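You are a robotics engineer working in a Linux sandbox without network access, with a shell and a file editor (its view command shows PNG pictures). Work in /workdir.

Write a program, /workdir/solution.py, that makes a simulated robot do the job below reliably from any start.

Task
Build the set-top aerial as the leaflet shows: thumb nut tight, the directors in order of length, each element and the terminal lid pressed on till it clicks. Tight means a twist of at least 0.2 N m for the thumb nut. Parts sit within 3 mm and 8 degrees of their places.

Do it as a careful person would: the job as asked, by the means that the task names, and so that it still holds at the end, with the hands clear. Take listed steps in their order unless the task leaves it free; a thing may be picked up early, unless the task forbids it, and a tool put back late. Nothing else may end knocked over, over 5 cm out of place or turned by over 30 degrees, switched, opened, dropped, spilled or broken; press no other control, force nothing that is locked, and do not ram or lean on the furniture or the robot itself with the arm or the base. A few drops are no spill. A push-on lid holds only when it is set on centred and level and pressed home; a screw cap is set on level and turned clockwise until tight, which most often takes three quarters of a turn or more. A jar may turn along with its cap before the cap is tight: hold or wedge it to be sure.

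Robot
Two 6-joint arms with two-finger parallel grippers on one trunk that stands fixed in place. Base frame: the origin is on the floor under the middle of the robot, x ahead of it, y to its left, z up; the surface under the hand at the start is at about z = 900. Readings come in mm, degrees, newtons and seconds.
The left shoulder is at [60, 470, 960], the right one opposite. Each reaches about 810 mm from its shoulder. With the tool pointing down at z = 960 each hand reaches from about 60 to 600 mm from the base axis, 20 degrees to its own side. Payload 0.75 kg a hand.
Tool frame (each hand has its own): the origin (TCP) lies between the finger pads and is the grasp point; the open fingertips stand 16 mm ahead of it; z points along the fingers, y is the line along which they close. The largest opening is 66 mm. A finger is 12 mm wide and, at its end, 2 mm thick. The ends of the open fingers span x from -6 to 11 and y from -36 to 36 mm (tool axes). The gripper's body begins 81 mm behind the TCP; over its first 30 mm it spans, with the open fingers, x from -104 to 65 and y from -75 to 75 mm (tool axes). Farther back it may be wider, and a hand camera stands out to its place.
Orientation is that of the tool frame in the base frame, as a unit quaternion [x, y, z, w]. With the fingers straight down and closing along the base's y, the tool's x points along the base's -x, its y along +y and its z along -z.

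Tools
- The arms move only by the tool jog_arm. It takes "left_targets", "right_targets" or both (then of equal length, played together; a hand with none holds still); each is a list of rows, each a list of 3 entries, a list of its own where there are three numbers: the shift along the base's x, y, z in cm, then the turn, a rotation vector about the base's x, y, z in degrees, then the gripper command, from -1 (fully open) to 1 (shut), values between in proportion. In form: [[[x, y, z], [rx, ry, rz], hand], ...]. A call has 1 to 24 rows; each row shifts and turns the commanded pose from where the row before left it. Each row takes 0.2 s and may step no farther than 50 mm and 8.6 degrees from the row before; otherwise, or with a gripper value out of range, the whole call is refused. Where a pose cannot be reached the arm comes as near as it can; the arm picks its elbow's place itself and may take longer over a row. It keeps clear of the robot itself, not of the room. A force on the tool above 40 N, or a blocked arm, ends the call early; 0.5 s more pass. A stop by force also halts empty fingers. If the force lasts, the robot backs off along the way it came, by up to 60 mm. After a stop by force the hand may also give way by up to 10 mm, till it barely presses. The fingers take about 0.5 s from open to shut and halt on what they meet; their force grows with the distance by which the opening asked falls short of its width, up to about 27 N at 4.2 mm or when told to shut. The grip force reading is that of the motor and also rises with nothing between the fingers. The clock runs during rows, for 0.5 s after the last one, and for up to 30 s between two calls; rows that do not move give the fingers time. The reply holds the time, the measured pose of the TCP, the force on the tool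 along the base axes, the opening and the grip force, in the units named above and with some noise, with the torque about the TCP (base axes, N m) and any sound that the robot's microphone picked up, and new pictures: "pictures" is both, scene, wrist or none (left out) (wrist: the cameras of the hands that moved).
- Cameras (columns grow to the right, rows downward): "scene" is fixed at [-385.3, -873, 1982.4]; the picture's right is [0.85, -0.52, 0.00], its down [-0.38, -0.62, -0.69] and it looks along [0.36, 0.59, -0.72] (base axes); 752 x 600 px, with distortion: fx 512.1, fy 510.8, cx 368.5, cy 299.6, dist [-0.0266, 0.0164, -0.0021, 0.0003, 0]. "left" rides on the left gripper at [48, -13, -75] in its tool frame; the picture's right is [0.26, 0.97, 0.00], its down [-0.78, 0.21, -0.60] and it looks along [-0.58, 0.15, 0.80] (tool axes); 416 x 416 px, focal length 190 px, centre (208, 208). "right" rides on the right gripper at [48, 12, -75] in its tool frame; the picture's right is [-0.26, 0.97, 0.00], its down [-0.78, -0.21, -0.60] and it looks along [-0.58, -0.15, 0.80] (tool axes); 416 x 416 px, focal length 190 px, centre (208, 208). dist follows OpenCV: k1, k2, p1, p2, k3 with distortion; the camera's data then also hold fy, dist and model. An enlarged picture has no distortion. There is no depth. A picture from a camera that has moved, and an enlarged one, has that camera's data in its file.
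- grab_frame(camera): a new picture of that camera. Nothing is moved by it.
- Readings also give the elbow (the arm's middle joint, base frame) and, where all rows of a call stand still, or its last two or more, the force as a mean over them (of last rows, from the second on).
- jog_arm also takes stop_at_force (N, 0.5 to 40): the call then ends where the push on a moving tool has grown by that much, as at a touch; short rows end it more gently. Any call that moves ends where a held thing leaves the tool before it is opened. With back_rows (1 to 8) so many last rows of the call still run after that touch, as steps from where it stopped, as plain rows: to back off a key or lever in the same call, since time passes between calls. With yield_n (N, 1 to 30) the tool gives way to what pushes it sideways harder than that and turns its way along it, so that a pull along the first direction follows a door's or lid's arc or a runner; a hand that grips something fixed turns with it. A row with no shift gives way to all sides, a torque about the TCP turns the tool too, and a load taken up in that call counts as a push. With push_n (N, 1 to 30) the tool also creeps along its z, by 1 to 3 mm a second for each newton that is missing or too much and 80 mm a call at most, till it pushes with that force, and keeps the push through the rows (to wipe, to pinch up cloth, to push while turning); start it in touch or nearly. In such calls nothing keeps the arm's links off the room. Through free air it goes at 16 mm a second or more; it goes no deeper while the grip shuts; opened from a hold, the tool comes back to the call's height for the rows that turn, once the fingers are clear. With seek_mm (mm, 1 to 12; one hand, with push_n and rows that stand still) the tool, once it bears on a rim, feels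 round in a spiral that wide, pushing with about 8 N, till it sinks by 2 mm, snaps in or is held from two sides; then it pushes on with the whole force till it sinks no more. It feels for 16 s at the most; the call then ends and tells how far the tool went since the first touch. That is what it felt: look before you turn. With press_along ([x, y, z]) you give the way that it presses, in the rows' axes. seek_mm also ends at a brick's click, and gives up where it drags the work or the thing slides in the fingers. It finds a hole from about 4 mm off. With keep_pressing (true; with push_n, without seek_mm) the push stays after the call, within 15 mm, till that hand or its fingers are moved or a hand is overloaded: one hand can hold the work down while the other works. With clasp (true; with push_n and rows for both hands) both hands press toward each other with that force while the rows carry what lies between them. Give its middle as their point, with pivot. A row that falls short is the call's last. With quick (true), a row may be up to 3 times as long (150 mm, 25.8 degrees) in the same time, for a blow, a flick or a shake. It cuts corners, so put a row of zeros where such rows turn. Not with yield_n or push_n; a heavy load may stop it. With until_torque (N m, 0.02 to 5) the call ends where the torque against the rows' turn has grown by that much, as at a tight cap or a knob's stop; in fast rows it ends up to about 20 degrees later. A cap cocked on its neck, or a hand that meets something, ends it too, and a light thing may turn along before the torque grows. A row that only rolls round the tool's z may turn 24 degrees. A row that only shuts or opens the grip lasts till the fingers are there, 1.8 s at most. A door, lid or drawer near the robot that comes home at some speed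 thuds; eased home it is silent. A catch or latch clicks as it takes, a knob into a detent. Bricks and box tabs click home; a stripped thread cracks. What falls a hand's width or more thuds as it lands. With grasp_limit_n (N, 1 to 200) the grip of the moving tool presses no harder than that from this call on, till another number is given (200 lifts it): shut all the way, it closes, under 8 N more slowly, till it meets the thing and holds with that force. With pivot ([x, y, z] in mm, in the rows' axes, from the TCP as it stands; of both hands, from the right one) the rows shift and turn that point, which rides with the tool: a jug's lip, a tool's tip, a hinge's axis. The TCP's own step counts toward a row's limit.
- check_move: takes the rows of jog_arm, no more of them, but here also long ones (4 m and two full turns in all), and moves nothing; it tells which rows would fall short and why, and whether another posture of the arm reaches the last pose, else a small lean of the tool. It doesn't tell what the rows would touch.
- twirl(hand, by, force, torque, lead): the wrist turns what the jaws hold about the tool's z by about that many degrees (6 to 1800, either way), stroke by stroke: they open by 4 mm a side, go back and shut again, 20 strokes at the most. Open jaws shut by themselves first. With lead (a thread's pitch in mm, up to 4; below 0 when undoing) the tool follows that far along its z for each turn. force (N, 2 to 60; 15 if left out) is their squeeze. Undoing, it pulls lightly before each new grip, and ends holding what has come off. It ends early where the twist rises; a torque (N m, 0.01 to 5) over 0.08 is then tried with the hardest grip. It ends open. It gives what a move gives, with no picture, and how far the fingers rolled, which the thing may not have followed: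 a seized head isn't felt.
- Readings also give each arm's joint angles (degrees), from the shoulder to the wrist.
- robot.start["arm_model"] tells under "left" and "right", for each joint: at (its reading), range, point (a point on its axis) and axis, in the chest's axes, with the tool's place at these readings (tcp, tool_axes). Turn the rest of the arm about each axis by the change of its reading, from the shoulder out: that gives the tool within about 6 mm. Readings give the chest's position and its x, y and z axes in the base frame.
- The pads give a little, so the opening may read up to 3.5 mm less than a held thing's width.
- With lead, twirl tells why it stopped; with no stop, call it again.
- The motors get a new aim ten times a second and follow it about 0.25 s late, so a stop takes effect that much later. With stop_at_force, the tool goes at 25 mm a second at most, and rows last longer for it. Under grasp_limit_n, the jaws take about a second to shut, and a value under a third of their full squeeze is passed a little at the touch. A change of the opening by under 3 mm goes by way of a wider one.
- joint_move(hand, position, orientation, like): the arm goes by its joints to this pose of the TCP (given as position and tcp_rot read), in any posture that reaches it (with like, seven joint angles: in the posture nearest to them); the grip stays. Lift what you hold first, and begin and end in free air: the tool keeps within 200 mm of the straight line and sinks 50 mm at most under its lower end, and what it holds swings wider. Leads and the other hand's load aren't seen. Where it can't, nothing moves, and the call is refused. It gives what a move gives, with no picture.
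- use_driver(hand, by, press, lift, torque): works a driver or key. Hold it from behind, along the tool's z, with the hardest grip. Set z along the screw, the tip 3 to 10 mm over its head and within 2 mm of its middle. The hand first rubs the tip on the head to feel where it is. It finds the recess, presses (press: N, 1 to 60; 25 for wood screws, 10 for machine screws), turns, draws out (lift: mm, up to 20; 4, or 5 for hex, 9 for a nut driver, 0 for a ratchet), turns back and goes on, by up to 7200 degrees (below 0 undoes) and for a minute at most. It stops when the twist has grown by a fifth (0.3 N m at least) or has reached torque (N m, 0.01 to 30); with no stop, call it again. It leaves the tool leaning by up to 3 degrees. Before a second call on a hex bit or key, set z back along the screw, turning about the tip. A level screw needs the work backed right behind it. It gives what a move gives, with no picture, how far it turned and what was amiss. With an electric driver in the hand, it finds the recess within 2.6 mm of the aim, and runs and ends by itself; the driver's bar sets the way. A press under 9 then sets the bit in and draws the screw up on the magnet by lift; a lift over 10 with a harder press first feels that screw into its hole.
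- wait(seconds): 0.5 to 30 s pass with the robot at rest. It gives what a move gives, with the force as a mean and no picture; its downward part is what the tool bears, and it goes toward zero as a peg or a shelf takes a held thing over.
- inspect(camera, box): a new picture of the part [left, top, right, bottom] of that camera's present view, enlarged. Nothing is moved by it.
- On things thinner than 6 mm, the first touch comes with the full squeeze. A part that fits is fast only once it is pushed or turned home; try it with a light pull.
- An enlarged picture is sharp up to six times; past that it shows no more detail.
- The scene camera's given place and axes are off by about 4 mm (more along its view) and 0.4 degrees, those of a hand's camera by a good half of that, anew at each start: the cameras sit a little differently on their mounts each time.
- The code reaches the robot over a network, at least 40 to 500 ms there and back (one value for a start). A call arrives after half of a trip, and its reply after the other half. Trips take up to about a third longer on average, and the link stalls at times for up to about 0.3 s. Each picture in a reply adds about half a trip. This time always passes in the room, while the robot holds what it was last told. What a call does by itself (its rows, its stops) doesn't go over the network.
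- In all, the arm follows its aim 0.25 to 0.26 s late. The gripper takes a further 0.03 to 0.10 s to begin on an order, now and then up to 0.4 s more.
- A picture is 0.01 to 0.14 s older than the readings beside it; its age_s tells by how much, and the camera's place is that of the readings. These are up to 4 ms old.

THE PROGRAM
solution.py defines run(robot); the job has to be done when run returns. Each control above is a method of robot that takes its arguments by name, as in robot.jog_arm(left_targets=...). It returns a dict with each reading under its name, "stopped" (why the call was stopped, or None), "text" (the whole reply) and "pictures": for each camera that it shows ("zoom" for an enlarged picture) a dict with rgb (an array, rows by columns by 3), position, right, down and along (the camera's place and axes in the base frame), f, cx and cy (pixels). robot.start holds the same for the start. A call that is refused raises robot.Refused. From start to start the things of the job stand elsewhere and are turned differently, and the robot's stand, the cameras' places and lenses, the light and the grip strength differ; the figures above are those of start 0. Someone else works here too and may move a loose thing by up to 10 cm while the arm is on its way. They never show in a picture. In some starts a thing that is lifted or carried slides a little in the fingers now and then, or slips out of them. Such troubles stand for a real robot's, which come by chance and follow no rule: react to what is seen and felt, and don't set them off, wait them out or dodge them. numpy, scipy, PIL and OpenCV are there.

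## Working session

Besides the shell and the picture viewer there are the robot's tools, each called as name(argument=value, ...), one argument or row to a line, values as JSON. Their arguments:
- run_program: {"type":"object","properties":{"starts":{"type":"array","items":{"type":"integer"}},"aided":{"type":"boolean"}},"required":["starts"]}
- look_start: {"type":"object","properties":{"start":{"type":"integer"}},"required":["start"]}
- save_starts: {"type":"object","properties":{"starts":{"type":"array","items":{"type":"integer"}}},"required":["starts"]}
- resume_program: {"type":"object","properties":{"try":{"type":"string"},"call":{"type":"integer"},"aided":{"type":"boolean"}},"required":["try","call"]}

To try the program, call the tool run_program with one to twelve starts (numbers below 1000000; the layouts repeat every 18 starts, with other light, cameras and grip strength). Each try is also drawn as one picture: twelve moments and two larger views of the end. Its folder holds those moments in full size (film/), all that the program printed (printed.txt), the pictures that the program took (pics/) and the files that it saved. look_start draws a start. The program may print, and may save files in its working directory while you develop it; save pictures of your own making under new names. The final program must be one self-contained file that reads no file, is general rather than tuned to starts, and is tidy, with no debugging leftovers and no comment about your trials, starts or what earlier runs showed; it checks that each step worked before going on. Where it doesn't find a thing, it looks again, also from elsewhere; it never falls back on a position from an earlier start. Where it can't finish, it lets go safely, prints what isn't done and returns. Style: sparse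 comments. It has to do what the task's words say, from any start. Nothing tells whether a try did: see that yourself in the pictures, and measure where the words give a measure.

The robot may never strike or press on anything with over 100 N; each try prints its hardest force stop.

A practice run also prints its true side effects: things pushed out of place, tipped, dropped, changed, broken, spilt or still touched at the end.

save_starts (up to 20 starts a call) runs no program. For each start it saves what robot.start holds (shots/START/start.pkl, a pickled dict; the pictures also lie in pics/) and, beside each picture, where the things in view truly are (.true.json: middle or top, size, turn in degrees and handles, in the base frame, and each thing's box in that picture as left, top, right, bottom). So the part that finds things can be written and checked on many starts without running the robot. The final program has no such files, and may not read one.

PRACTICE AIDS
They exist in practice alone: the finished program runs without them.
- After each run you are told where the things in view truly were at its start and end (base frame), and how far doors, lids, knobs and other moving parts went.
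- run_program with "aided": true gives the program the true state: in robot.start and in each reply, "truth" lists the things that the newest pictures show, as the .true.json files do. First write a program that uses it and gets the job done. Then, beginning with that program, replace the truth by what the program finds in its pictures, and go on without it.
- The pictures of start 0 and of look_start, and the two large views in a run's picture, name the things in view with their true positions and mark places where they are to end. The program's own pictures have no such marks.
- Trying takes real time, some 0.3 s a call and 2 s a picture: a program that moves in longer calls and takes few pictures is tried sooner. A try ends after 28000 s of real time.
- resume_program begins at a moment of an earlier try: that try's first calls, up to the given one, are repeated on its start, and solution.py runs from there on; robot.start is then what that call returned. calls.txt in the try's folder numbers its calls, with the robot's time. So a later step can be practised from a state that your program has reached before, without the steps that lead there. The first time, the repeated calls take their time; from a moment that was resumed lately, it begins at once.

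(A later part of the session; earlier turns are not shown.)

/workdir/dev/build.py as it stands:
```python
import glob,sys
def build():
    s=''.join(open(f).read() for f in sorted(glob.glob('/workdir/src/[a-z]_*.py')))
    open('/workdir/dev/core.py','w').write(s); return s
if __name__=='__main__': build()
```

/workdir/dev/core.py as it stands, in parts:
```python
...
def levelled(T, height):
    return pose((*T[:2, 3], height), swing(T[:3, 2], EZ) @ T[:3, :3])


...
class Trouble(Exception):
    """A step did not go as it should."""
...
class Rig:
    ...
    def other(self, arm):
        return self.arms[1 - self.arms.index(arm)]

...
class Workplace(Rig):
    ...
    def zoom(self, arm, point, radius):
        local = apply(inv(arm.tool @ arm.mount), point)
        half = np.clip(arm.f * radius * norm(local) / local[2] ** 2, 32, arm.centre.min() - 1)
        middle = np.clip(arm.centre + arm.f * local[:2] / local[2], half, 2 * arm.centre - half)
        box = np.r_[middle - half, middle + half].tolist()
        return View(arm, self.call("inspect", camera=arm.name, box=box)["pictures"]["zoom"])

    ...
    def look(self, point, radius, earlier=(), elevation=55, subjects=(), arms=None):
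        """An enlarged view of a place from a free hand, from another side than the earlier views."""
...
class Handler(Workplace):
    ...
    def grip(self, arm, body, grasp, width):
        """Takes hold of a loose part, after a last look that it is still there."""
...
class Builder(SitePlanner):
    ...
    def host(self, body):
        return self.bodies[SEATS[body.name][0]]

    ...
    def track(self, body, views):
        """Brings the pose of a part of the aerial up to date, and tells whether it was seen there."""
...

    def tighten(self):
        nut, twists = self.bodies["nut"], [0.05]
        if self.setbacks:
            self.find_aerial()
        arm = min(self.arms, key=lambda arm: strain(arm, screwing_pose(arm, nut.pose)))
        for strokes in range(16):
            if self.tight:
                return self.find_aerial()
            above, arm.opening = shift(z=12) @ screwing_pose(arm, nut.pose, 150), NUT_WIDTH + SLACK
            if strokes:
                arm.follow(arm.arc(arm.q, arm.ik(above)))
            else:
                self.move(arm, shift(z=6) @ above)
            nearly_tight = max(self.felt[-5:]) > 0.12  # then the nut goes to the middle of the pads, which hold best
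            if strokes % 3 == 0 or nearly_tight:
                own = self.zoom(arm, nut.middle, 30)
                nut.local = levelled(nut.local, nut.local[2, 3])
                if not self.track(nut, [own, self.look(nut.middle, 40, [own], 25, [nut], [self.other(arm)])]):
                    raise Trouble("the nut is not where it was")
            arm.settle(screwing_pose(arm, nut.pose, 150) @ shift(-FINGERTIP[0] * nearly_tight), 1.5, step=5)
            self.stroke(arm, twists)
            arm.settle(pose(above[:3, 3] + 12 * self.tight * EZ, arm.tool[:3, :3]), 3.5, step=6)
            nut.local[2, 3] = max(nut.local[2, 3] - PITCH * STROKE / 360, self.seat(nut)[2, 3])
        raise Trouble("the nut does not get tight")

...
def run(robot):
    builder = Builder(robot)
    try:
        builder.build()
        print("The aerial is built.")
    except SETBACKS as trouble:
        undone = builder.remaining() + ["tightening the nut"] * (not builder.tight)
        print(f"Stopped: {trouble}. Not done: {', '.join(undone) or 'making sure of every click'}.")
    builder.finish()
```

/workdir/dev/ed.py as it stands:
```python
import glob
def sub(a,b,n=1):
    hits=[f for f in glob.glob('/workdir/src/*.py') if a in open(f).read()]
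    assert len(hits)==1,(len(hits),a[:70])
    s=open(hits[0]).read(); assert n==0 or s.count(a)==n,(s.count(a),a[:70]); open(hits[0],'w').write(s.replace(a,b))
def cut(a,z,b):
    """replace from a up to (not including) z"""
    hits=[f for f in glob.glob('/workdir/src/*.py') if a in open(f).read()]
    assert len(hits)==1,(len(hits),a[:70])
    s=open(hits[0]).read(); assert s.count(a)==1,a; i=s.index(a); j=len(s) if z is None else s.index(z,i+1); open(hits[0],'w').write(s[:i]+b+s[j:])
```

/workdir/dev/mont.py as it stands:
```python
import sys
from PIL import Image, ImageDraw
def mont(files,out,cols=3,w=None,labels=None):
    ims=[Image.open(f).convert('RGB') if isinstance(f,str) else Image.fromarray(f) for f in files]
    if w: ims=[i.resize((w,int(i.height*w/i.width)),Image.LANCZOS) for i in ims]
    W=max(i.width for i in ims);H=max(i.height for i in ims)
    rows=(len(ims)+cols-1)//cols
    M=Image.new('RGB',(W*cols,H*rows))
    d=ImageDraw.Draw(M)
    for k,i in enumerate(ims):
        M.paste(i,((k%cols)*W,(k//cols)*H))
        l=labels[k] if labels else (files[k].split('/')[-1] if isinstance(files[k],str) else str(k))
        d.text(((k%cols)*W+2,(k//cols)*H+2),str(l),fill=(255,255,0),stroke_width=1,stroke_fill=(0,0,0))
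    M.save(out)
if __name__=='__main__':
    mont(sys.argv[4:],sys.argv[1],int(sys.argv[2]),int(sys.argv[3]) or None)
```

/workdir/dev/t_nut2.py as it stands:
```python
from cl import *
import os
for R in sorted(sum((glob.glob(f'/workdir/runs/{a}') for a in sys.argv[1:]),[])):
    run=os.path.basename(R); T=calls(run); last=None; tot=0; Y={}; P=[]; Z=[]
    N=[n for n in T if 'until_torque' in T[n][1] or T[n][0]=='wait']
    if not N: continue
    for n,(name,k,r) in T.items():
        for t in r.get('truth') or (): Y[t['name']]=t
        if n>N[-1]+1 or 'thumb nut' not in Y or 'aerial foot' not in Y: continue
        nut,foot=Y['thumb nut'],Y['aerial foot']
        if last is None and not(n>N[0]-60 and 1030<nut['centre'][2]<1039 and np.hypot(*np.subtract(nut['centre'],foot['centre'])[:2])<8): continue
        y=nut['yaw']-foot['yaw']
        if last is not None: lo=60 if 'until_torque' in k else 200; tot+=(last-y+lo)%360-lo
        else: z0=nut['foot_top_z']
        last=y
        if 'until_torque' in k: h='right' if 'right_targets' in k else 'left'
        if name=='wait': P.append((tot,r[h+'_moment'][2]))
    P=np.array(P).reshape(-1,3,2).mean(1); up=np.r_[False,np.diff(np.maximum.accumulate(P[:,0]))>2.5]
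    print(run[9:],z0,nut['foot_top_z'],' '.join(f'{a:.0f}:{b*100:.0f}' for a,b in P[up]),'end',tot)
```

View /workdir/tmp/m1.png

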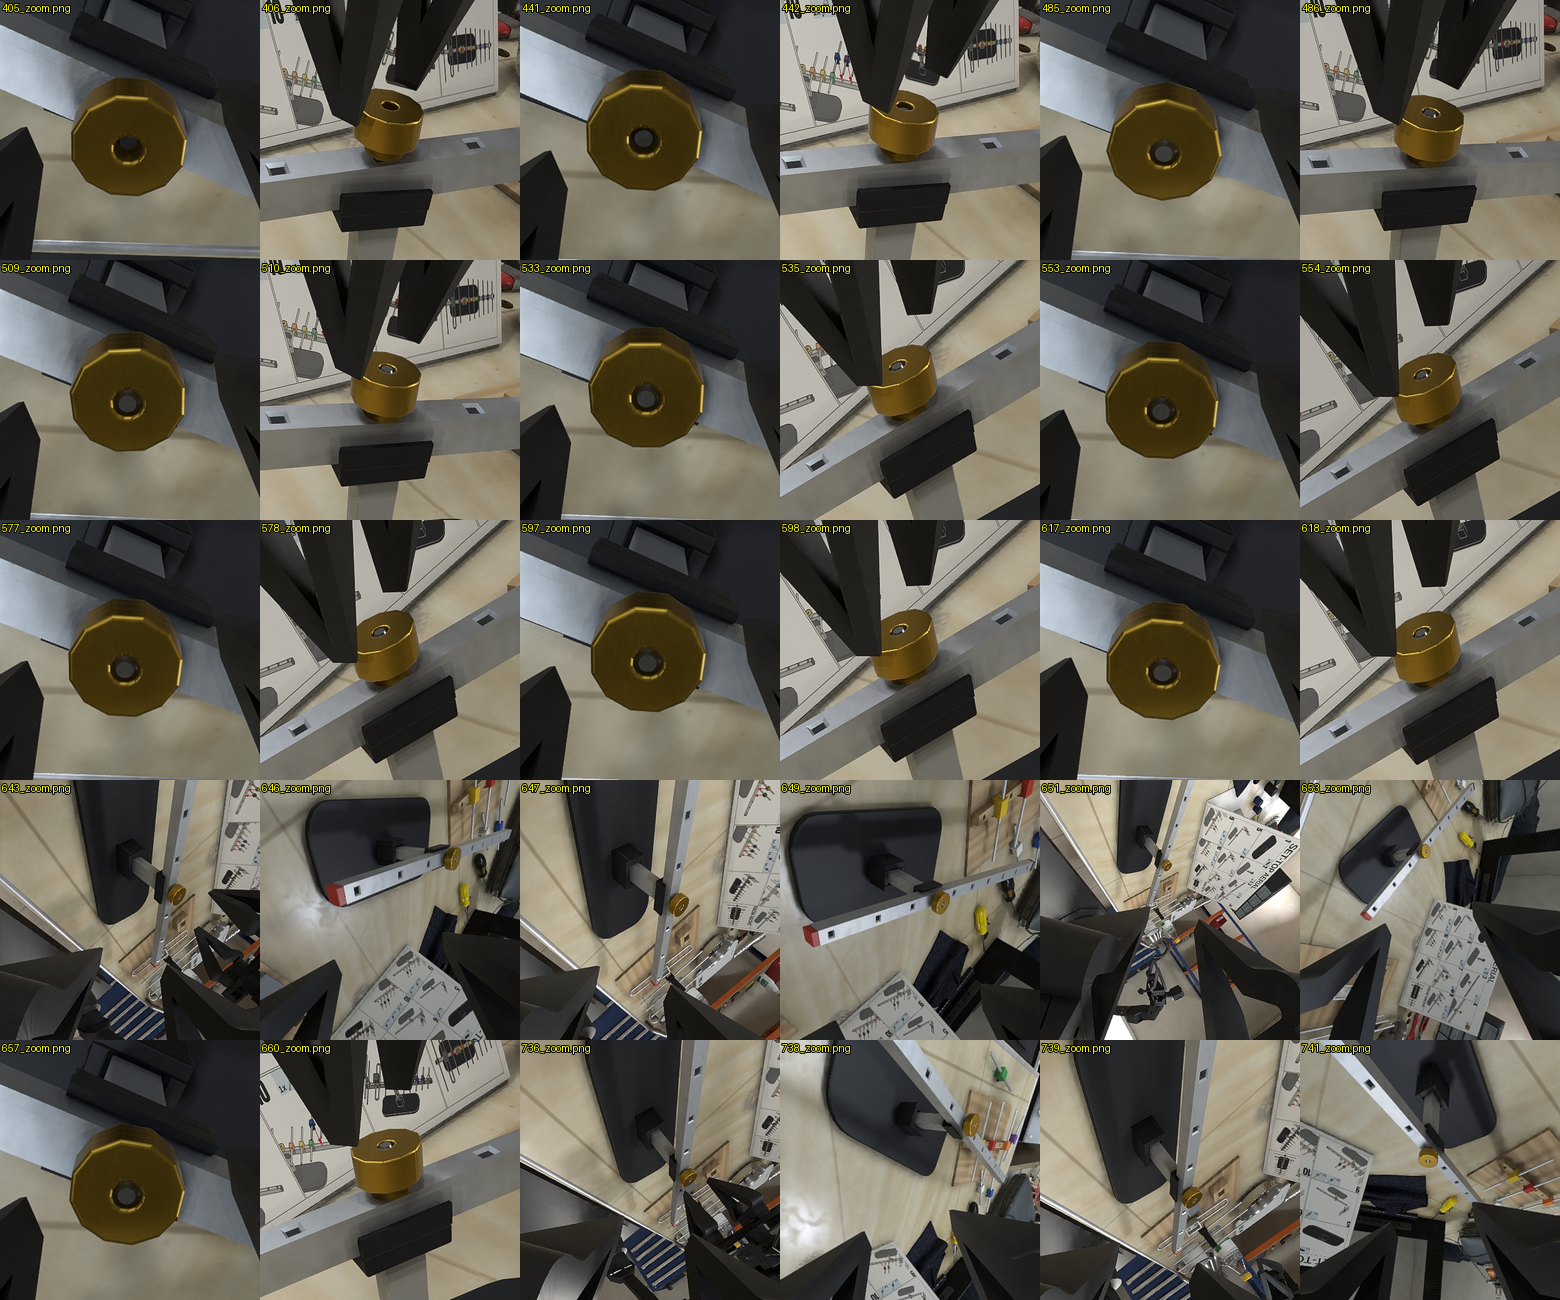

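```bash
cd /workdir/dev && python - <<'E'
from ed import *
sub("""                own = self.zoom(arm, nut.middle, 30)
                nut.local = levelled(nut.local, nut.local[2, 3])
                if not self.track(nut, [own, self.look(nut.middle, 40, [own], 25, [nut], [self.other(arm)])]):
                    raise Trouble("the nut is not where it was")
""","""                self.sight_nut(arm)
""")
sub("""    def tighten(self):
""","""    def sight_nut(self, arm):
        \"\"\"Measures the nut and the boom under the hand that is about to grip.\"\"\"
        nut = self.bodies["nut"]
        views, upright = [self.zoom(arm, nut.middle, 30)], levelled(nut.local, nut.local[2, 3])
        views.append(self.look(nut.middle, 40, views, 25, [nut], [self.other(arm)]))
        self.track(self.host(nut), views)
        nut.local = upright
        if not self.track(nut, views):
            raise Trouble("the nut is not where it was")

    def tighten(self):
""")
sub("""        print("The aerial is built.")""","""        print(f"The aerial is built; the thumb nut took a twist of {max(builder.felt):.2f} N m.")""")
E
cd /workdir; python dev/build.py; awk 'length>120' dev/core.py | wc -l; cat dev/t.py dev/cl.py; cat dev/use
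```

```text
0
from un import *
def S(c): return [(ps(g.pose),round(float(g.support),2),round(float(g.score),2)) for g in c]
ims=[]
if '1' in sys.argv:
  b=unaided('032_start1807'); B=b.bodies
  put(b,'foot',(373,-102,923),80); put(b,'mast',(373,-102,975),80); put(b,'boom',(382,-51,1012),80); put(b,'lid',(413,-333,908),-121); put(b,'dipole',(379,-396,923),36)
  V={v.n:v for v in uviews(b,300,490)}; nut=B['nut']
  for wide,close in(((319,321,323,327),(329,332)),((334,335,339,341),(343,346)),((348,352,354,356),(358,361)),((428,430,433),(435,437))):
    W=[V[n] for n in wide]; C=[V[n] for n in close]; t=time.time()
    c=b.candidates(nut,W,np.array([400,-270,915.]),230); print(S(c[:2]),round(time.time()-t))
    g=polished(c[0],C,b.others(nut)); print('  ',S([g]))
  b=unaided('032_start1808'); B=b.bodies; d=np.array([1,6,0])
  put(b,'foot',d+(459,-239,923),93); put(b,'mast',d+(459,-240,975),93); put(b,'boom',d+(457,-191,1017),92); put(b,'nut',d+(459,-241,1031),0); put(b,'reflector',d+(465,-402,1050),92)
  V={v.n:v for v in uviews(b,540,690)}; x=B['dipole']; N=list(V)
  for hi in(563,575,587,597):
    W=[V[n] for n in N if n<=hi][-16:]; t=time.time(); print(hi,S(b.candidates(x,W,np.array([470,-380,915.]),230)[:2]),round(time.time()-t))
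else:
  b=unaided('032_start1811'); B=b.bodies
  put(b,'foot',(421,-117,923),86); put(b,'mast',(421,-117,975),86); put(b,'red',(390,-504,911),-108); put(b,'yellow',(343,297,911),144)
  V={v.n:v for v in uviews(b,247,310)}; x=B['boom']; N=list(V)
  for hi in(258,267,276,287,299,310):
    W=[V[n] for n in N if n<=hi][-16:]; t=time.time(); print(hi,S(b.candidates(x,W,0,230)[:3]),round(time.time()-t))
  b=unaided('032_start1802'); B=b.bodies
  put(b,'foot',(370.5,78,923),-85); put(b,'mast',(370.5,78,975),-85); put(b,'red',(591,279,911),-124);put(b,'white',(344,542,911),176)
  V={v.n:v for v in uviews(b,290,335)}; x=B['boom']; N=list(V)
  for hi in(297,301,312,323,334):
    W=[V[n] for n in N if n<=hi][-16:]; t=time.time(); c=b.candidates(x,W,0,230); print(hi,S(c[:3]),round(time.time()-t)); ims+=[draw(v,c[:1],k=1) for v in W[-4:]]
  show([cv2.resize(i,(300,300)) for i in ims],4)
import pickle,sys,glob,numpy as np
np.set_printoptions(precision=1,suppress=True,linewidth=200)
def calls(run):
    f=open(sorted(glob.glob(f'/workdir/runs/{run}*'))[0]+'/calls.pkl','rb'); T={}
    try:
        while 1: n,name,k,r=pickle.load(f); T[n]=name,k,r
    except EOFError: return T
if __name__=='__main__':
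  T=calls(sys.argv[1])
  for n in range(int(sys.argv[2]),int(sys.argv[3])+1):
    name,k,r=T[n]
    for h in('left','right'):
        if h+'_targets' in k:
            R=k[h+'_targets']; print(n,h[0],len(R),10*np.sum([x[0] for x in R],0),np.sum([x[1] for x in R],0),np.array(r[h+'_position']),np.delete(r[h+'_joint angles'],2),np.array(r[h+'_contact_force']),r[h+'_width'],r.get('heard') or '',(r['stopped'] or '')[:70],[l[:80] for l in r['text'].split('\n') if 'short' in l or 'reach' in l] or '')
#!/bin/sh
# use [checkpoint|-] [until]
cd /workdir; python dev/build.py
R=None; [ -n "$1" ] && [ "$1" != - ] && R="'$(echo $(realpath $1))'"
U=None; [ -n "$2" ] && U="'$2'"
cat > solution.py <<X
import sys; sys.path.insert(0,'/workdir/dev')
from drive import drive
def run(robot): drive(robot,$R,$U)
X
```

```bash
cd /workdir; sed -n '440,466p' runs/035_start1822/calls.txt | tr '\n' ';'; cat > solution.py <<'E'
def run(robot):
    s=robot.start
    for k in s:
        if k not in('pictures','arm_model','truth','text'): print(k,s[k])
    for c in('left','right'):
        r=robot.inspect(camera=c,box=[130,20,290,180] if c=='left' else [130,150,290,310])
        robot.grab_frame(camera=c)
        for t in r.get('truth') or ():
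            if t['name'] in('thumb nut','aerial foot','boom'): print(t)
E
```

```text
440 972.6 s inspect;441 972.9 s inspect;442 974.6 s jog_arm;443 975.5 s jog_arm;444 976.7 s jog_arm;445 977.7 s jog_arm;446 978.9 s jog_arm;447 980.0 s wait;448 981.1 s wait;449 982.3 s wait;450 983.1 s jog_arm;451 984.2 s wait;452 985.3 s wait;453 986.5 s wait;454 987.3 s jog_arm;455 988.4 s wait;456 989.6 s wait;457 990.7 s wait;458 991.5 s jog_arm;459 992.7 s jog_arm;460 994.0 s jog_arm;461 995.4 s jog_arm;462 996.4 s jog_arm;463 998.2 s jog_arm;464 998.3 s inspect;465 998.6 s inspect;466 1000.3 s jog_arm;
```

resume_program(
  try="035_start1822",
  call=458,
  aided=true,
)

```text
start 1822: the program ran to its end; ended at 992 s after 4 calls; force stops 0; side effects: ae nut is still touched; picture: runs/036_start1822/film.png
truly, at the start (base frame, mm): aerial foot middle [455.0, -132.0, 923.0], turned 176.0 degrees; mast middle [461.0, -329.0, 963.0], turned -87.0 degrees; boom middle [274.0, -101.0, 907.0], turned -90.0 degrees; thumb nut middle [474.0, -271.0, 907.0], turned -20.0 degrees; reflector middle [405.0, -550.0, 954.0], turned -90.0 degrees; dipole middle [383.0, -466.0, 924.0], turned 89.0 degrees; director middle [420.0, 220.0, 926.0], turned -90.0 degrees; director middle [420.0, 328.0, 926.0], turned -90.0 degrees; director middle [420.0, 148.0, 926.0], turned -90.0 degrees; director middle [277.0, 206.0, 911.0], turned -14.0 degrees; director middle [458.0, 104.0, 919.0], turned -98.0 degrees; director middle [402.0, 424.0, 911.0], turned 66.0 degrees; director middle [307.0, 31.0, 911.0], turned -55.0 degrees; terminal lid middle [408.0, -399.0, 916.0], turned 180.0 degrees; director board middle [420.0, 220.0, 912.0], turned -90.0 degrees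; flat screwdriver middle [677.0, 287.0, 912.0], turned 32.0 degrees
truly, at the end (base frame, mm): aerial foot middle [388.0, -113.0, 923.0], turned -111.0 degrees; mast middle [388.0, -113.0, 975.0], turned -113.0 degrees; boom middle [406.0, -67.0, 1015.0], turned 67.0 degrees; thumb nut middle [388.0, -113.0, 1030.0], turned 169.0 degrees; reflector middle [405.0, -550.0, 954.0], turned -90.0 degrees; dipole middle [383.0, -466.0, 924.0], turned 89.0 degrees; director middle [420.0, 220.0, 926.0], turned -90.0 degrees; director middle [420.0, 328.0, 926.0], turned -90.0 degrees; director middle [420.0, 148.0, 926.0], turned -90.0 degrees; director middle [277.0, 206.0, 911.0], turned -14.0 degrees; director middle [402.0, 424.0, 911.0], turned 66.0 degrees; terminal lid middle [408.0, -399.0, 916.0], turned 180.0 degrees; director board middle [420.0, 220.0, 912.0], turned -90.0 degrees; fittings board middle [405.0, -470.0, 915.0], turned -90.0 degrees; leaflet middle [712.0, -327.0, 1033.0], turned -89.0 degrees; black rag middle [754.0, 3.0, 911.0], its own corners [[598.0, 19.0, 903.0], [743.0, -146.0, 909.0], [913.0, 10.0, 901.0], [753.0, 54.0, 908.0]], 60% lying open
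stopped None
time 991.5
left_position [269.2, -43.5, 1027.6]
left_tcp_rot [0.767, -0.347, 0.485, 0.236]
left_contact_force [-0.9, -0.6, -0.5]
left_moment [0.01, -0.04, -0.04]
left_width 32.8
left_gripper_force 0.0
left_joint angles [76.1, 11.1, 0.0, 105.0, -87.8, 23.4, -79.4]
left_elbow [85.3, 359.0, 1243.5]
right_position [390.5, -114.9, 1041.1]
right_tcp_rot [1.0, -0.019, -0.009, 0.009]
right_contact_force [1.6, 1.0, 10.0]
right_moment [-0.19, 0.09, 0.28]
right_width 24.7
right_gripper_force 24.2
right_joint angles [47.0, 27.9, 0.0, 53.8, 0.1, 99.7, -130.8]
right_elbow [190.1, -326.4, 1195.0]
right joints allow a turn about the tool's z of [300.0, -40.0]
chest position [-0.1, 0.1, 960.0]
chest axes [[1.0, 0.0, 0.0001], [0.0, 1.0, 0.0], [-0.0001, 0.0, 1.0]]
{'name': 'aerial foot', 'centre': [388.0, -113.0, 923.0], 'size': [260.0, 124.0, 46.0], 'yaw': -111.0, 'tilt': 0, 'foot_top_z': [900.0, 946.0]}
{'name': 'boom', 'centre': [406.0, -67.0, 1015.0], 'size': [464.0, 15.0, 15.0], 'yaw': 67.0, 'tilt': 0, 'foot_top_z': [1007.0, 1023.0]}
{'name': 'thumb nut', 'centre': [388.0, -113.0, 1030.0], 'size': [26.0, 26.0, 15.0], 'yaw': 169.0, 'tilt': 0, 'foot_top_z': [1023.0, 1038.0]}
{'name': 'aerial foot', 'centre': [388.0, -113.0, 923.0], 'size': [260.0, 124.0, 46.0], 'yaw': -111.0, 'tilt': 0, 'foot_top_z': [900.0, 946.0]}
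{'name': 'boom', 'centre': [406.0, -67.0, 1015.0], 'size': [464.0, 15.0, 15.0], 'yaw': 67.0, 'tilt': 0, 'foot_top_z': [1007.0, 1023.0]}
{'name': 'thumb nut', 'centre': [388.0, -113.0, 1030.0], 'size': [26.0, 26.0, 15.0], 'yaw': 169.0, 'tilt': 0, 'foot_top_z': [1023.0, 1038.0]}
```

resume_program(
  try="035_start1822",
  call=444,
  aided=true,
)

```text
start 1822: the program ran to its end; ended at 978 s after 4 calls; force stops 0; side effects: ae nut is still touched; picture: runs/037_start1822/film.png
truly, at the start (base frame, mm): aerial foot middle [455.0, -132.0, 923.0], turned 176.0 degrees; mast middle [461.0, -329.0, 963.0], turned -87.0 degrees; boom middle [274.0, -101.0, 907.0], turned -90.0 degrees; thumb nut middle [474.0, -271.0, 907.0], turned -20.0 degrees; reflector middle [405.0, -550.0, 954.0], turned -90.0 degrees; dipole middle [383.0, -466.0, 924.0], turned 89.0 degrees; director middle [420.0, 220.0, 926.0], turned -90.0 degrees; director middle [420.0, 328.0, 926.0], turned -90.0 degrees; director middle [420.0, 148.0, 926.0], turned -90.0 degrees; director middle [277.0, 206.0, 911.0], turned -14.0 degrees; director middle [458.0, 104.0, 919.0], turned -98.0 degrees; director middle [402.0, 424.0, 911.0], turned 66.0 degrees; director middle [307.0, 31.0, 911.0], turned -55.0 degrees; terminal lid middle [408.0, -399.0, 916.0], turned 180.0 degrees; director board middle [420.0, 220.0, 912.0], turned -90.0 degrees; flat screwdriver middle [677.0, 287.0, 912.0], turned 32.0 degrees
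truly, at the end (base frame, mm): aerial foot middle [388.0, -113.0, 923.0], turned -111.0 degrees; mast middle [388.0, -113.0, 975.0], turned -112.0 degrees; boom middle [406.0, -68.0, 1016.0], turned 68.0 degrees; thumb nut middle [388.0, -113.0, 1031.0], turned 179.0 degrees; reflector middle [405.0, -550.0, 954.0], turned -90.0 degrees; dipole middle [383.0, -466.0, 924.0], turned 89.0 degrees; director middle [420.0, 328.0, 926.0], turned -90.0 degrees; director middle [420.0, 148.0, 926.0], turned -90.0 degrees; director middle [277.0, 206.0, 911.0], turned -14.0 degrees; director middle [402.0, 424.0, 911.0], turned 66.0 degrees; terminal lid middle [408.0, -399.0, 916.0], turned 180.0 degrees; director board middle [420.0, 220.0, 912.0], turned -90.0 degrees; fittings board middle [405.0, -470.0, 915.0], turned -90.0 degrees; leaflet middle [712.0, -327.0, 1033.0], turned -89.0 degrees; black rag middle [754.0, 3.0, 911.0], its own corners [[598.0, 19.0, 903.0], [743.0, -146.0, 909.0], [913.0, 10.0, 901.0], [753.0, 54.0, 908.0]], 60% lying open; cross-head screwdriver middle [726.0, 180.0, 913.0], turned 16.0 degrees
stopped None
time 976.7
left_position [269.2, -43.5, 1027.6]
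left_tcp_rot [0.767, -0.347, 0.485, 0.236]
left_contact_force [-0.9, -0.6, -0.5]
left_mean force [0.06, -0.3, -0.35]
left_moment [-0.03, 0.0, -0.04]
left_width 33.2
left_gripper_force 0.0
left_joint angles [76.1, 11.1, 0.0, 105.0, -87.8, 23.4, -79.4]
left_elbow [89.0, 356.5, 1243.2]
right_position [388.2, -115.5, 1046.3]
right_tcp_rot [0.983, 0.184, -0.008, 0.004]
right_contact_force [-1.1, -0.3, 0.9]
right_mean force [-0.45, 0.14, -1.02]
right_moment [0.11, -0.22, 0.06]
right_width 23.3
right_gripper_force 24.2
right_joint angles [47.1, 27.2, 0.0, 53.9, 0.2, 99.9, -154.1]
right_elbow [189.5, -332.1, 1199.7]
right joints allow a turn about the tool's z of [320.0, -20.0]
chest position [0.0, 0.1, 960.0]
chest axes [[1.0, 0.0, 0.0], [0.0, 1.0, 0.0], [0.0, 0.0, 1.0]]
{'name': 'aerial foot', 'centre': [388.0, -113.0, 923.0], 'size': [260.0, 124.0, 46.0], 'yaw': -111.0, 'tilt': 0, 'foot_top_z': [900.0, 946.0]}
{'name': 'boom', 'centre': [406.0, -68.0, 1016.0], 'size': [464.0, 15.0, 15.0], 'yaw': 68.0, 'tilt': 0, 'foot_top_z': [1008.0, 1023.0]}
{'name': 'thumb nut', 'centre': [388.0, -113.0, 1031.0], 'size': [26.0, 26.0, 15.0], 'yaw': 179.0, 'tilt': 0, 'foot_top_z': [1023.0, 1038.0]}
{'name': 'aerial foot', 'centre': [388.0, -113.0, 923.0], 'size': [260.0, 124.0, 46.0], 'yaw': -111.0, 'tilt': 0, 'foot_top_z': [900.0, 946.0]}
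{'name': 'boom', 'centre': [406.0, -68.0, 1016.0], 'size': [464.0, 15.0, 15.0], 'yaw': 68.0, 'tilt': 0, 'foot_top_z': [1008.0, 1023.0]}
{'name': 'thumb nut', 'centre': [388.0, -113.0, 1031.0], 'size': [26.0, 26.0, 15.0], 'yaw': 179.0, 'tilt': 0, 'foot_top_z': [1023.0, 1038.0]}
```

resume_program(
  try="035_start1822",
  call=447,
  aided=true,
)

```text
start 1822: the program ran to its end; ended at 981 s after 4 calls; force stops 0; side effects: ae nut is still touched; picture: runs/038_start1822/film.png
truly, at the start (base frame, mm): aerial foot middle [455.0, -132.0, 923.0], turned 176.0 degrees; mast middle [461.0, -329.0, 963.0], turned -87.0 degrees; boom middle [274.0, -101.0, 907.0], turned -90.0 degrees; thumb nut middle [474.0, -271.0, 907.0], turned -20.0 degrees; reflector middle [405.0, -550.0, 954.0], turned -90.0 degrees; dipole middle [383.0, -466.0, 924.0], turned 89.0 degrees; director middle [420.0, 220.0, 926.0], turned -90.0 degrees; director middle [420.0, 328.0, 926.0], turned -90.0 degrees; director middle [420.0, 148.0, 926.0], turned -90.0 degrees; director middle [277.0, 206.0, 911.0], turned -14.0 degrees; director middle [458.0, 104.0, 919.0], turned -98.0 degrees; director middle [402.0, 424.0, 911.0], turned 66.0 degrees; director middle [307.0, 31.0, 911.0], turned -55.0 degrees; terminal lid middle [408.0, -399.0, 916.0], turned 180.0 degrees; director board middle [420.0, 220.0, 912.0], turned -90.0 degrees; flat screwdriver middle [677.0, 287.0, 912.0], turned 32.0 degrees
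truly, at the end (base frame, mm): aerial foot middle [388.0, -113.0, 923.0], turned -111.0 degrees; mast middle [388.0, -113.0, 975.0], turned -109.0 degrees; boom middle [404.0, -66.0, 1015.0], turned 71.0 degrees; thumb nut middle [388.0, -113.0, 1030.0], turned 174.0 degrees; reflector middle [405.0, -550.0, 954.0], turned -90.0 degrees; dipole middle [383.0, -466.0, 924.0], turned 89.0 degrees; director middle [420.0, 328.0, 926.0], turned -90.0 degrees; director middle [420.0, 148.0, 926.0], turned -90.0 degrees; director middle [277.0, 206.0, 911.0], turned -14.0 degrees; director middle [402.0, 424.0, 911.0], turned 66.0 degrees; terminal lid middle [408.0, -399.0, 916.0], turned 180.0 degrees; director board middle [420.0, 220.0, 912.0], turned -90.0 degrees; fittings board middle [405.0, -470.0, 915.0], turned -90.0 degrees; leaflet middle [712.0, -327.0, 1033.0], turned -89.0 degrees; black rag middle [754.0, 3.0, 911.0], its own corners [[598.0, 19.0, 903.0], [743.0, -146.0, 909.0], [913.0, 10.0, 901.0], [753.0, 54.0, 908.0]], 60% lying open; cross-head screwdriver middle [726.0, 180.0, 913.0], turned 16.0 degrees
stopped None
time 980.0
left_position [269.2, -43.5, 1027.6]
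left_tcp_rot [0.767, -0.347, 0.485, 0.236]
left_contact_force [-0.9, -0.6, -0.5]
left_mean force [0.05, -0.3, -0.36]
left_moment [-0.03, 0.0, -0.04]
left_width 33.2
left_gripper_force 0.0
left_joint angles [76.1, 11.1, 0.0, 105.0, -87.8, 23.4, -79.4]
left_elbow [89.0, 356.5, 1243.2]
right_position [388.3, -114.9, 1045.9]
right_tcp_rot [0.986, 0.168, -0.007, 0.005]
right_contact_force [-2.3, -2.2, 16.0]
right_mean force [-1.78, -1.73, 14.83]
right_moment [-0.09, 0.03, -0.05]
right_width 23.2
right_gripper_force 24.2
right_joint angles [47.2, 27.3, 0.0, 53.7, 0.0, 99.9, -152.2]
right_elbow [190.5, -331.1, 1198.7]
chest position [-0.2, 0.1, 960.0]
chest axes [[1.0, 0.0, 0.0002], [0.0, 1.0, 0.0], [-0.0002, 0.0, 1.0]]
{'name': 'aerial foot', 'centre': [388.0, -113.0, 923.0], 'size': [260.0, 124.0, 46.0], 'yaw': -111.0, 'tilt': 0, 'foot_top_z': [900.0, 946.0]}
{'name': 'boom', 'centre': [404.0, -66.0, 1015.0], 'size': [464.0, 15.0, 15.0], 'yaw': 71.0, 'tilt': 0, 'foot_top_z': [1006.0, 1024.0]}
{'name': 'thumb nut', 'centre': [388.0, -113.0, 1030.0], 'size': [26.0, 26.0, 15.0], 'yaw': 174.0, 'tilt': 0, 'foot_top_z': [1023.0, 1038.0]}
{'name': 'aerial foot', 'centre': [388.0, -113.0, 923.0], 'size': [260.0, 124.0, 46.0], 'yaw': -111.0, 'tilt': 0, 'foot_top_z': [900.0, 946.0]}
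{'name': 'boom', 'centre': [404.0, -66.0, 1015.0], 'size': [464.0, 15.0, 15.0], 'yaw': 71.0, 'tilt': 0, 'foot_top_z': [1006.0, 1024.0]}
{'name': 'thumb nut', 'centre': [388.0, -113.0, 1030.0], 'size': [26.0, 26.0, 15.0], 'yaw': 174.0, 'tilt': 0, 'foot_top_z': [1023.0, 1038.0]}
```

```bash
cd /workdir; ls runs/03[678]*/pics; python dev/mont.py tmp/m1.png 4 400 runs/03{7,8,6}*/pics/00[1-4]*png;  sed -n '322,345p;608,690p' runs/035_start1822/calls.txt | tr '\n' ';'
```

```text
runs/036_start1822/pics:
505_zoom.json
505_zoom.png
506_left.json
506_left.png
507_zoom.json
507_zoom.png
508_right.json
508_right.png

runs/037_start1822/pics:
491_zoom.json
491_zoom.png
492_left.json
492_left.png
493_zoom.json
493_zoom.png
494_right.json
494_right.png

runs/038_start1822/pics:
495_zoom.json
495_zoom.png
496_left.json
496_left.png
497_zoom.json
497_zoom.png
498_right.json
498_right.png
322 698.4 s jog_arm;323 699.6 s jog_arm;324 701.1 s jog_arm;325 706.7 s jog_arm;326 706.8 s inspect;327 712.2 s jog_arm;328 712.3 s inspect;329 716.4 s jog_arm;330 721.9 s jog_arm;331 725.1 s jog_arm;332 725.2 s inspect;333 730.7 s jog_arm;334 734.2 s jog_arm;335 734.3 s inspect;336 736.0 s jog_arm;337 737.3 s jog_arm;338 741.4 s jog_arm;339 745.4 s jog_arm;340 746.7 s jog_arm;341 747.7 s jog_arm;342 753.1 s jog_arm;343 758.6 s jog_arm;344 760.2 s jog_arm;345 761.5 s jog_arm;608 1178.1 s inspect;609 1183.7 s jog_arm;610 1184.9 s jog_arm;611 1185.0 s inspect;612 1186.9 s jog_arm;613 1188.1 s jog_arm;614 1189.7 s jog_arm;615 1191.0 s jog_arm;616 1192.1 s wait;617 1193.2 s wait;618 1194.3 s wait;619 1195.2 s jog_arm;620 1196.3 s wait;621 1197.4 s wait;622 1198.5 s wait;623 1199.4 s jog_arm;624 1200.5 s wait;625 1201.6 s wait;626 1202.7 s wait;627 1203.6 s jog_arm;628 1204.7 s wait;629 1205.8 s wait;630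 1206.9 s wait;631 1207.8 s jog_arm;632 1208.8 s wait;633 1210.0 s wait;634 1211.1 s wait;635 1211.9 s jog_arm;636 1213.1 s wait;637 1214.2 s wait;638 1215.3 s wait;639 1216.1 s jog_arm;640 1217.2 s wait;641 1218.3 s wait;642 1219.5 s wait;643 1220.3 s jog_arm;644 1221.4 s wait;645 1222.5 s wait;646 1223.7 s wait;647 1224.6 s jog_arm;648 1225.7 s wait;649 1226.8 s wait;650 1228.0 s wait;651 1228.8 s jog_arm;652 1229.9 s wait;653 1231.0 s wait;654 1232.1 s wait;655 1233.0 s jog_arm;656 1234.1 s wait;657 1235.2 s wait;658 1236.3 s wait;659 1237.1 s jog_arm;660 1238.2 s wait;661 1239.4 s wait;662 1240.6 s wait;663 1241.4 s jog_arm;664 1242.5 s wait;665 1243.6 s wait;666 1244.8 s wait;667 1245.6 s jog_arm;668 1246.7 s wait;669 1247.8 s wait;670 1248.9 s wait;671 1249.8 s jog_arm;672 1250.9 s wait;673 1252.0 s wait;674 1253.1 s wait;675 1253.9 s jog_arm;676 1255.1 s wait;677 1256.2 s wait;678 1257.3 s wait;679 1258.2 s jog_arm;680 1259.4 s jog_arm;681 1261.0 s jog_arm;682 1262.7 s jog_arm;683 1263.7 s jog_arm;684 1269.6 s jog_arm;685 1270.7 s jog_arm;686 1270.8 s inspect;687 1274.6 s jog_arm;688 1274.7 s inspect;689 1275.3 s inspect;690 1279.4 s jog_arm;Traceback (most recent call last):
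  File "/workdir/dev/mont.py", line 16, in <module>
    mont(sys.argv[4:],sys.argv[1],int(sys.argv[2]),int(sys.argv[3]) or None)
    ~~~~^^^^^^^^^^^^^^^^^^^^^^^^^^^^^^^^^^^^^^^^^^^^^^^^^^^^^^^^^^^^^^^^^^^^
  File "/workdir/dev/mont.py", line 4, in mont
    ims=[Image.open(f).convert('RGB') if isinstance(f,str) else Image.fromarray(f) for f in files]
         ~~~~~~~~~~^^^
    fp = builtins.open(filename, "rb")
FileNotFoundError: [Errno 2] No such file or directory: 'runs/037*/pics/00[1-4]*png'
```

View /workdir/tmp/m1.png

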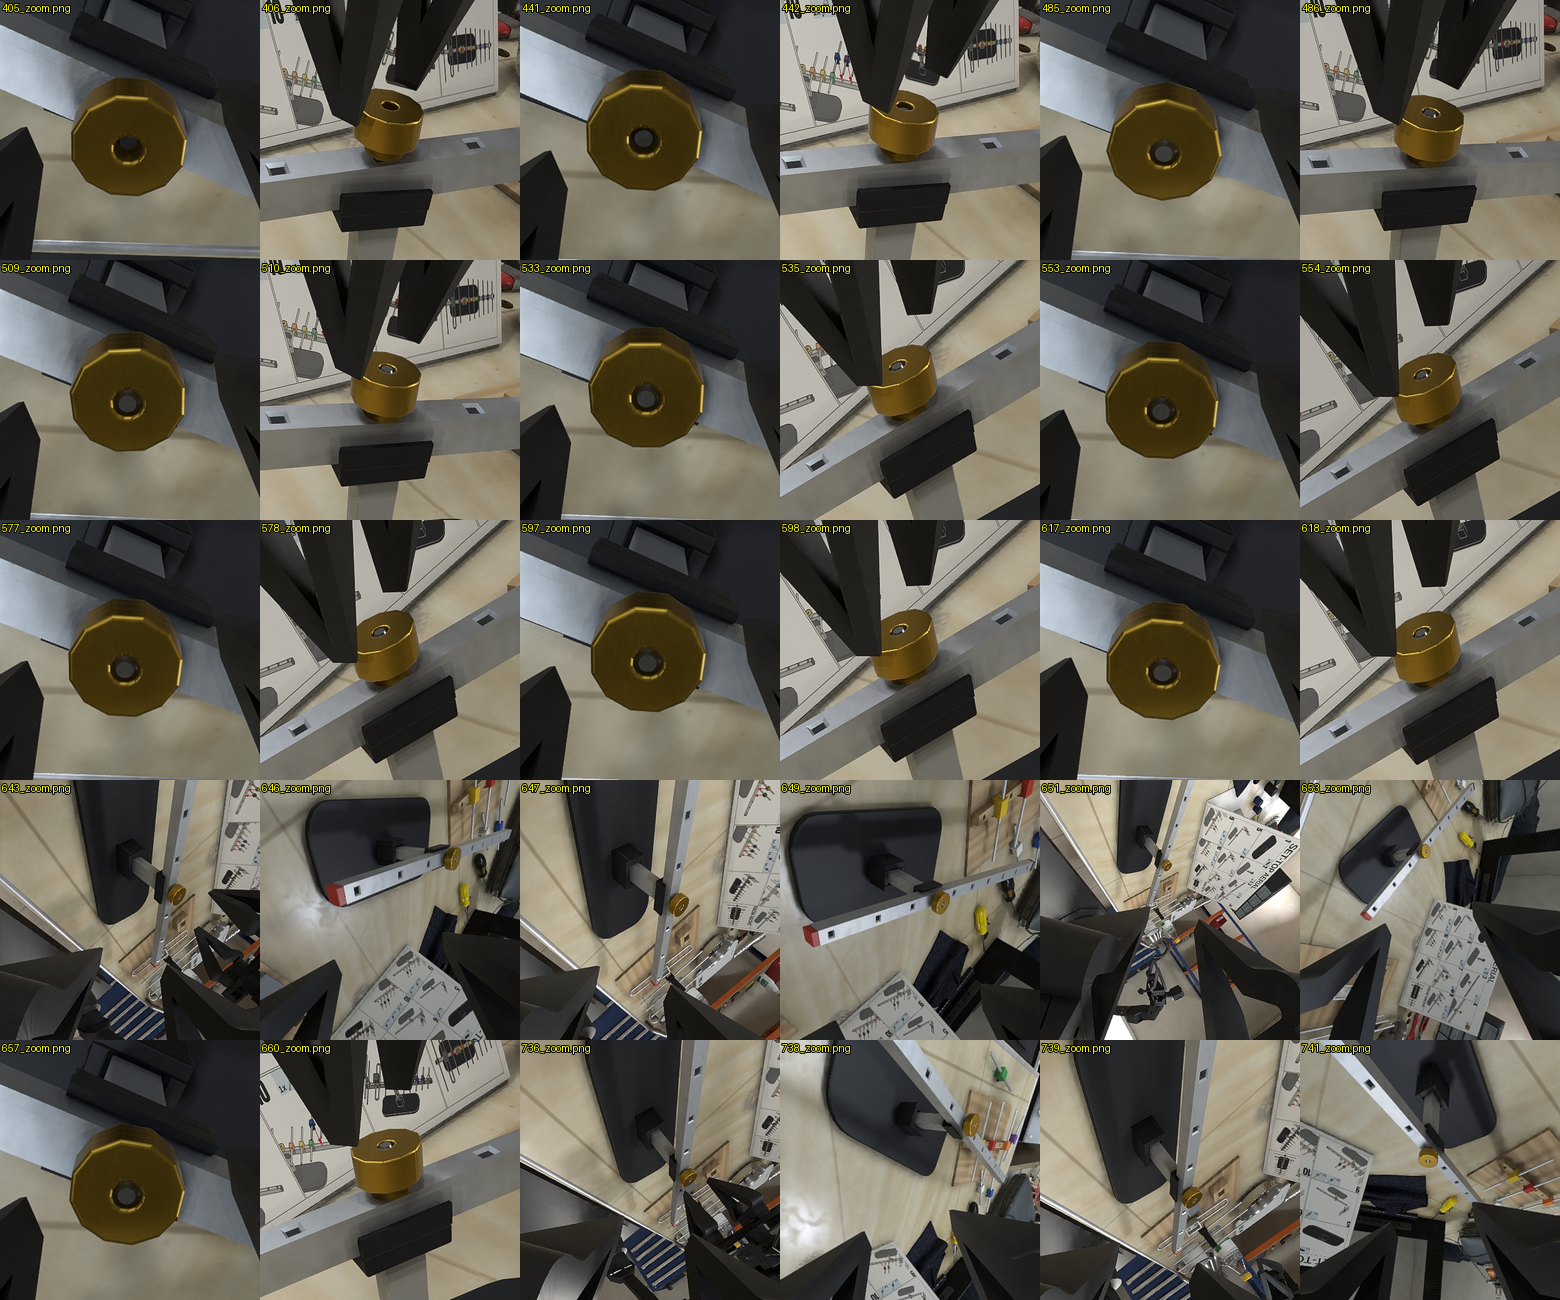

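```bash
cd /workdir/runs/035_start1822/pics; python /workdir/dev/mont.py /workdir/tmp/m1.png 5 330 {441,485,509,533,553,577,597,617,657}_zoom.png; cd /workdir/dev; NB=1 python t_nut2.py '034*' '033*' '031*'
```

```text
131 [1030.0, 1046.0] [1023.0, 1038.0] 2177:18 2182:22 2187:31 2190:35 end 2189.0
144 [1029.0, 1045.0] [1023.0, 1038.0] 2179:21 2186:29 2189:31 end 2190.0
147 [1031.0, 1046.0] [1023.0, 1038.0] 2176:15 2182:23 2186:26 2193:35 end 2193.0
150 [1029.0, 1044.0] [1023.0, 1038.0] 2180:20 2186:26 2191:36 end 2191.0
152 [1029.0, 1044.0] [1023.0, 1038.0] 2181:21 2187:31 2194:39 end 2194.0
156 [1030.0, 1046.0] [1023.0, 1038.0] 2175:14 2181:23 2185:29 2188:31 end 2192.0
157 [1029.0, 1044.0] [1023.0, 1038.0] 2174:16 2180:22 2186:30 2189:34 2199:46 end 2198.0
158 [1029.0, 1045.0] [1023.0, 1038.0] 2177:18 2180:20 2186:28 2189:30 2192:38 end 2192.0
159 [1030.0, 1046.0] [1023.0, 1038.0] 2173:16 2178:21 2184:28 2192:36 end 2192.0
160 [1029.0, 1044.0] [1023.0, 1038.0] 2174:15 2180:20 2186:26 2191:39 end 2190.0
4 [1030.0, 1046.0] [1023.0, 1038.0] 2177:22 2184:28 end 2191.0
1800 [1030.0, 1045.0] [1023.0, 1038.0] 2178:25 2183:25 end 2195.0
201 [1029.0, 1044.0] [1023.0, 1038.0] 2176:14 2182:22 2187:27 2196:40 end 2196.0
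202 [1030.0, 1045.0] [1023.0, 1038.0] 2177:18 2184:26 2188:32 2192:34 2195:39 end 2194.0
204 [1029.0, 1044.0] [1023.0, 1038.0] 2174:16 2180:25 2186:25 2190:34 2194:38 end 2193.0
206 [1029.0, 1044.0] [1023.0, 1039.0] 2178:20 2184:28 2188:29 2191:35 end 2192.0
209 [1029.0, 1045.0] [1023.0, 1038.0] 2175:15 2181:26 2185:29 2188:29 2194:40 end 2194.0
211 [1029.0, 1045.0] [1023.0, 1038.0] 2193:17 2198:25 2203:30 2211:42 end 2210.0
212 [1029.0, 1044.0] [1023.0, 1038.0] 2176:18 2182:22 2185:25 2191:25 2194:17 end 2202.0
213 [1031.0, 1046.0] [1023.0, 1038.0] 2180:19 2185:29 2188:29 2191:38 end 2190.0
215 [1029.0, 1044.0] [1023.0, 1038.0] 2177:18 2183:25 2188:31 end 2196.0
```

View /workdir/tmp/m1.png

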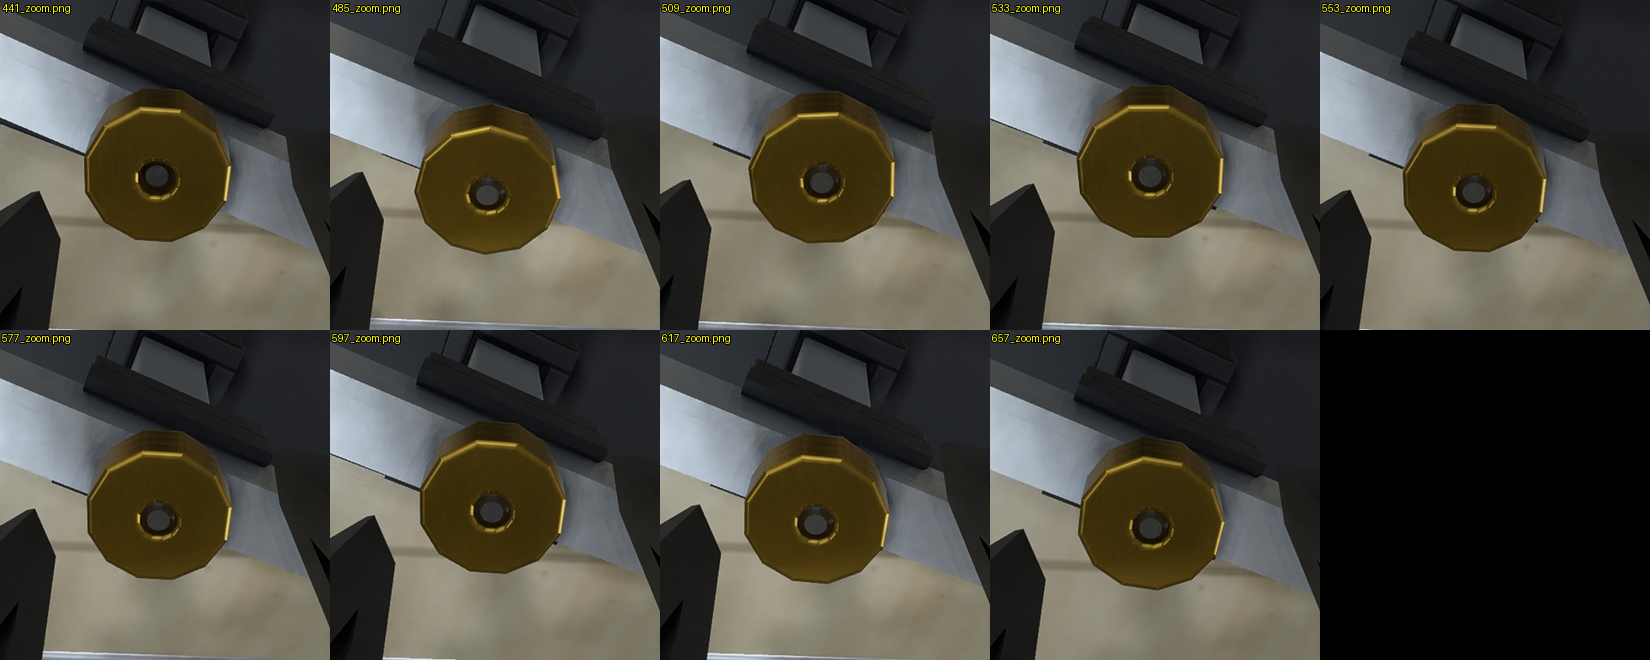

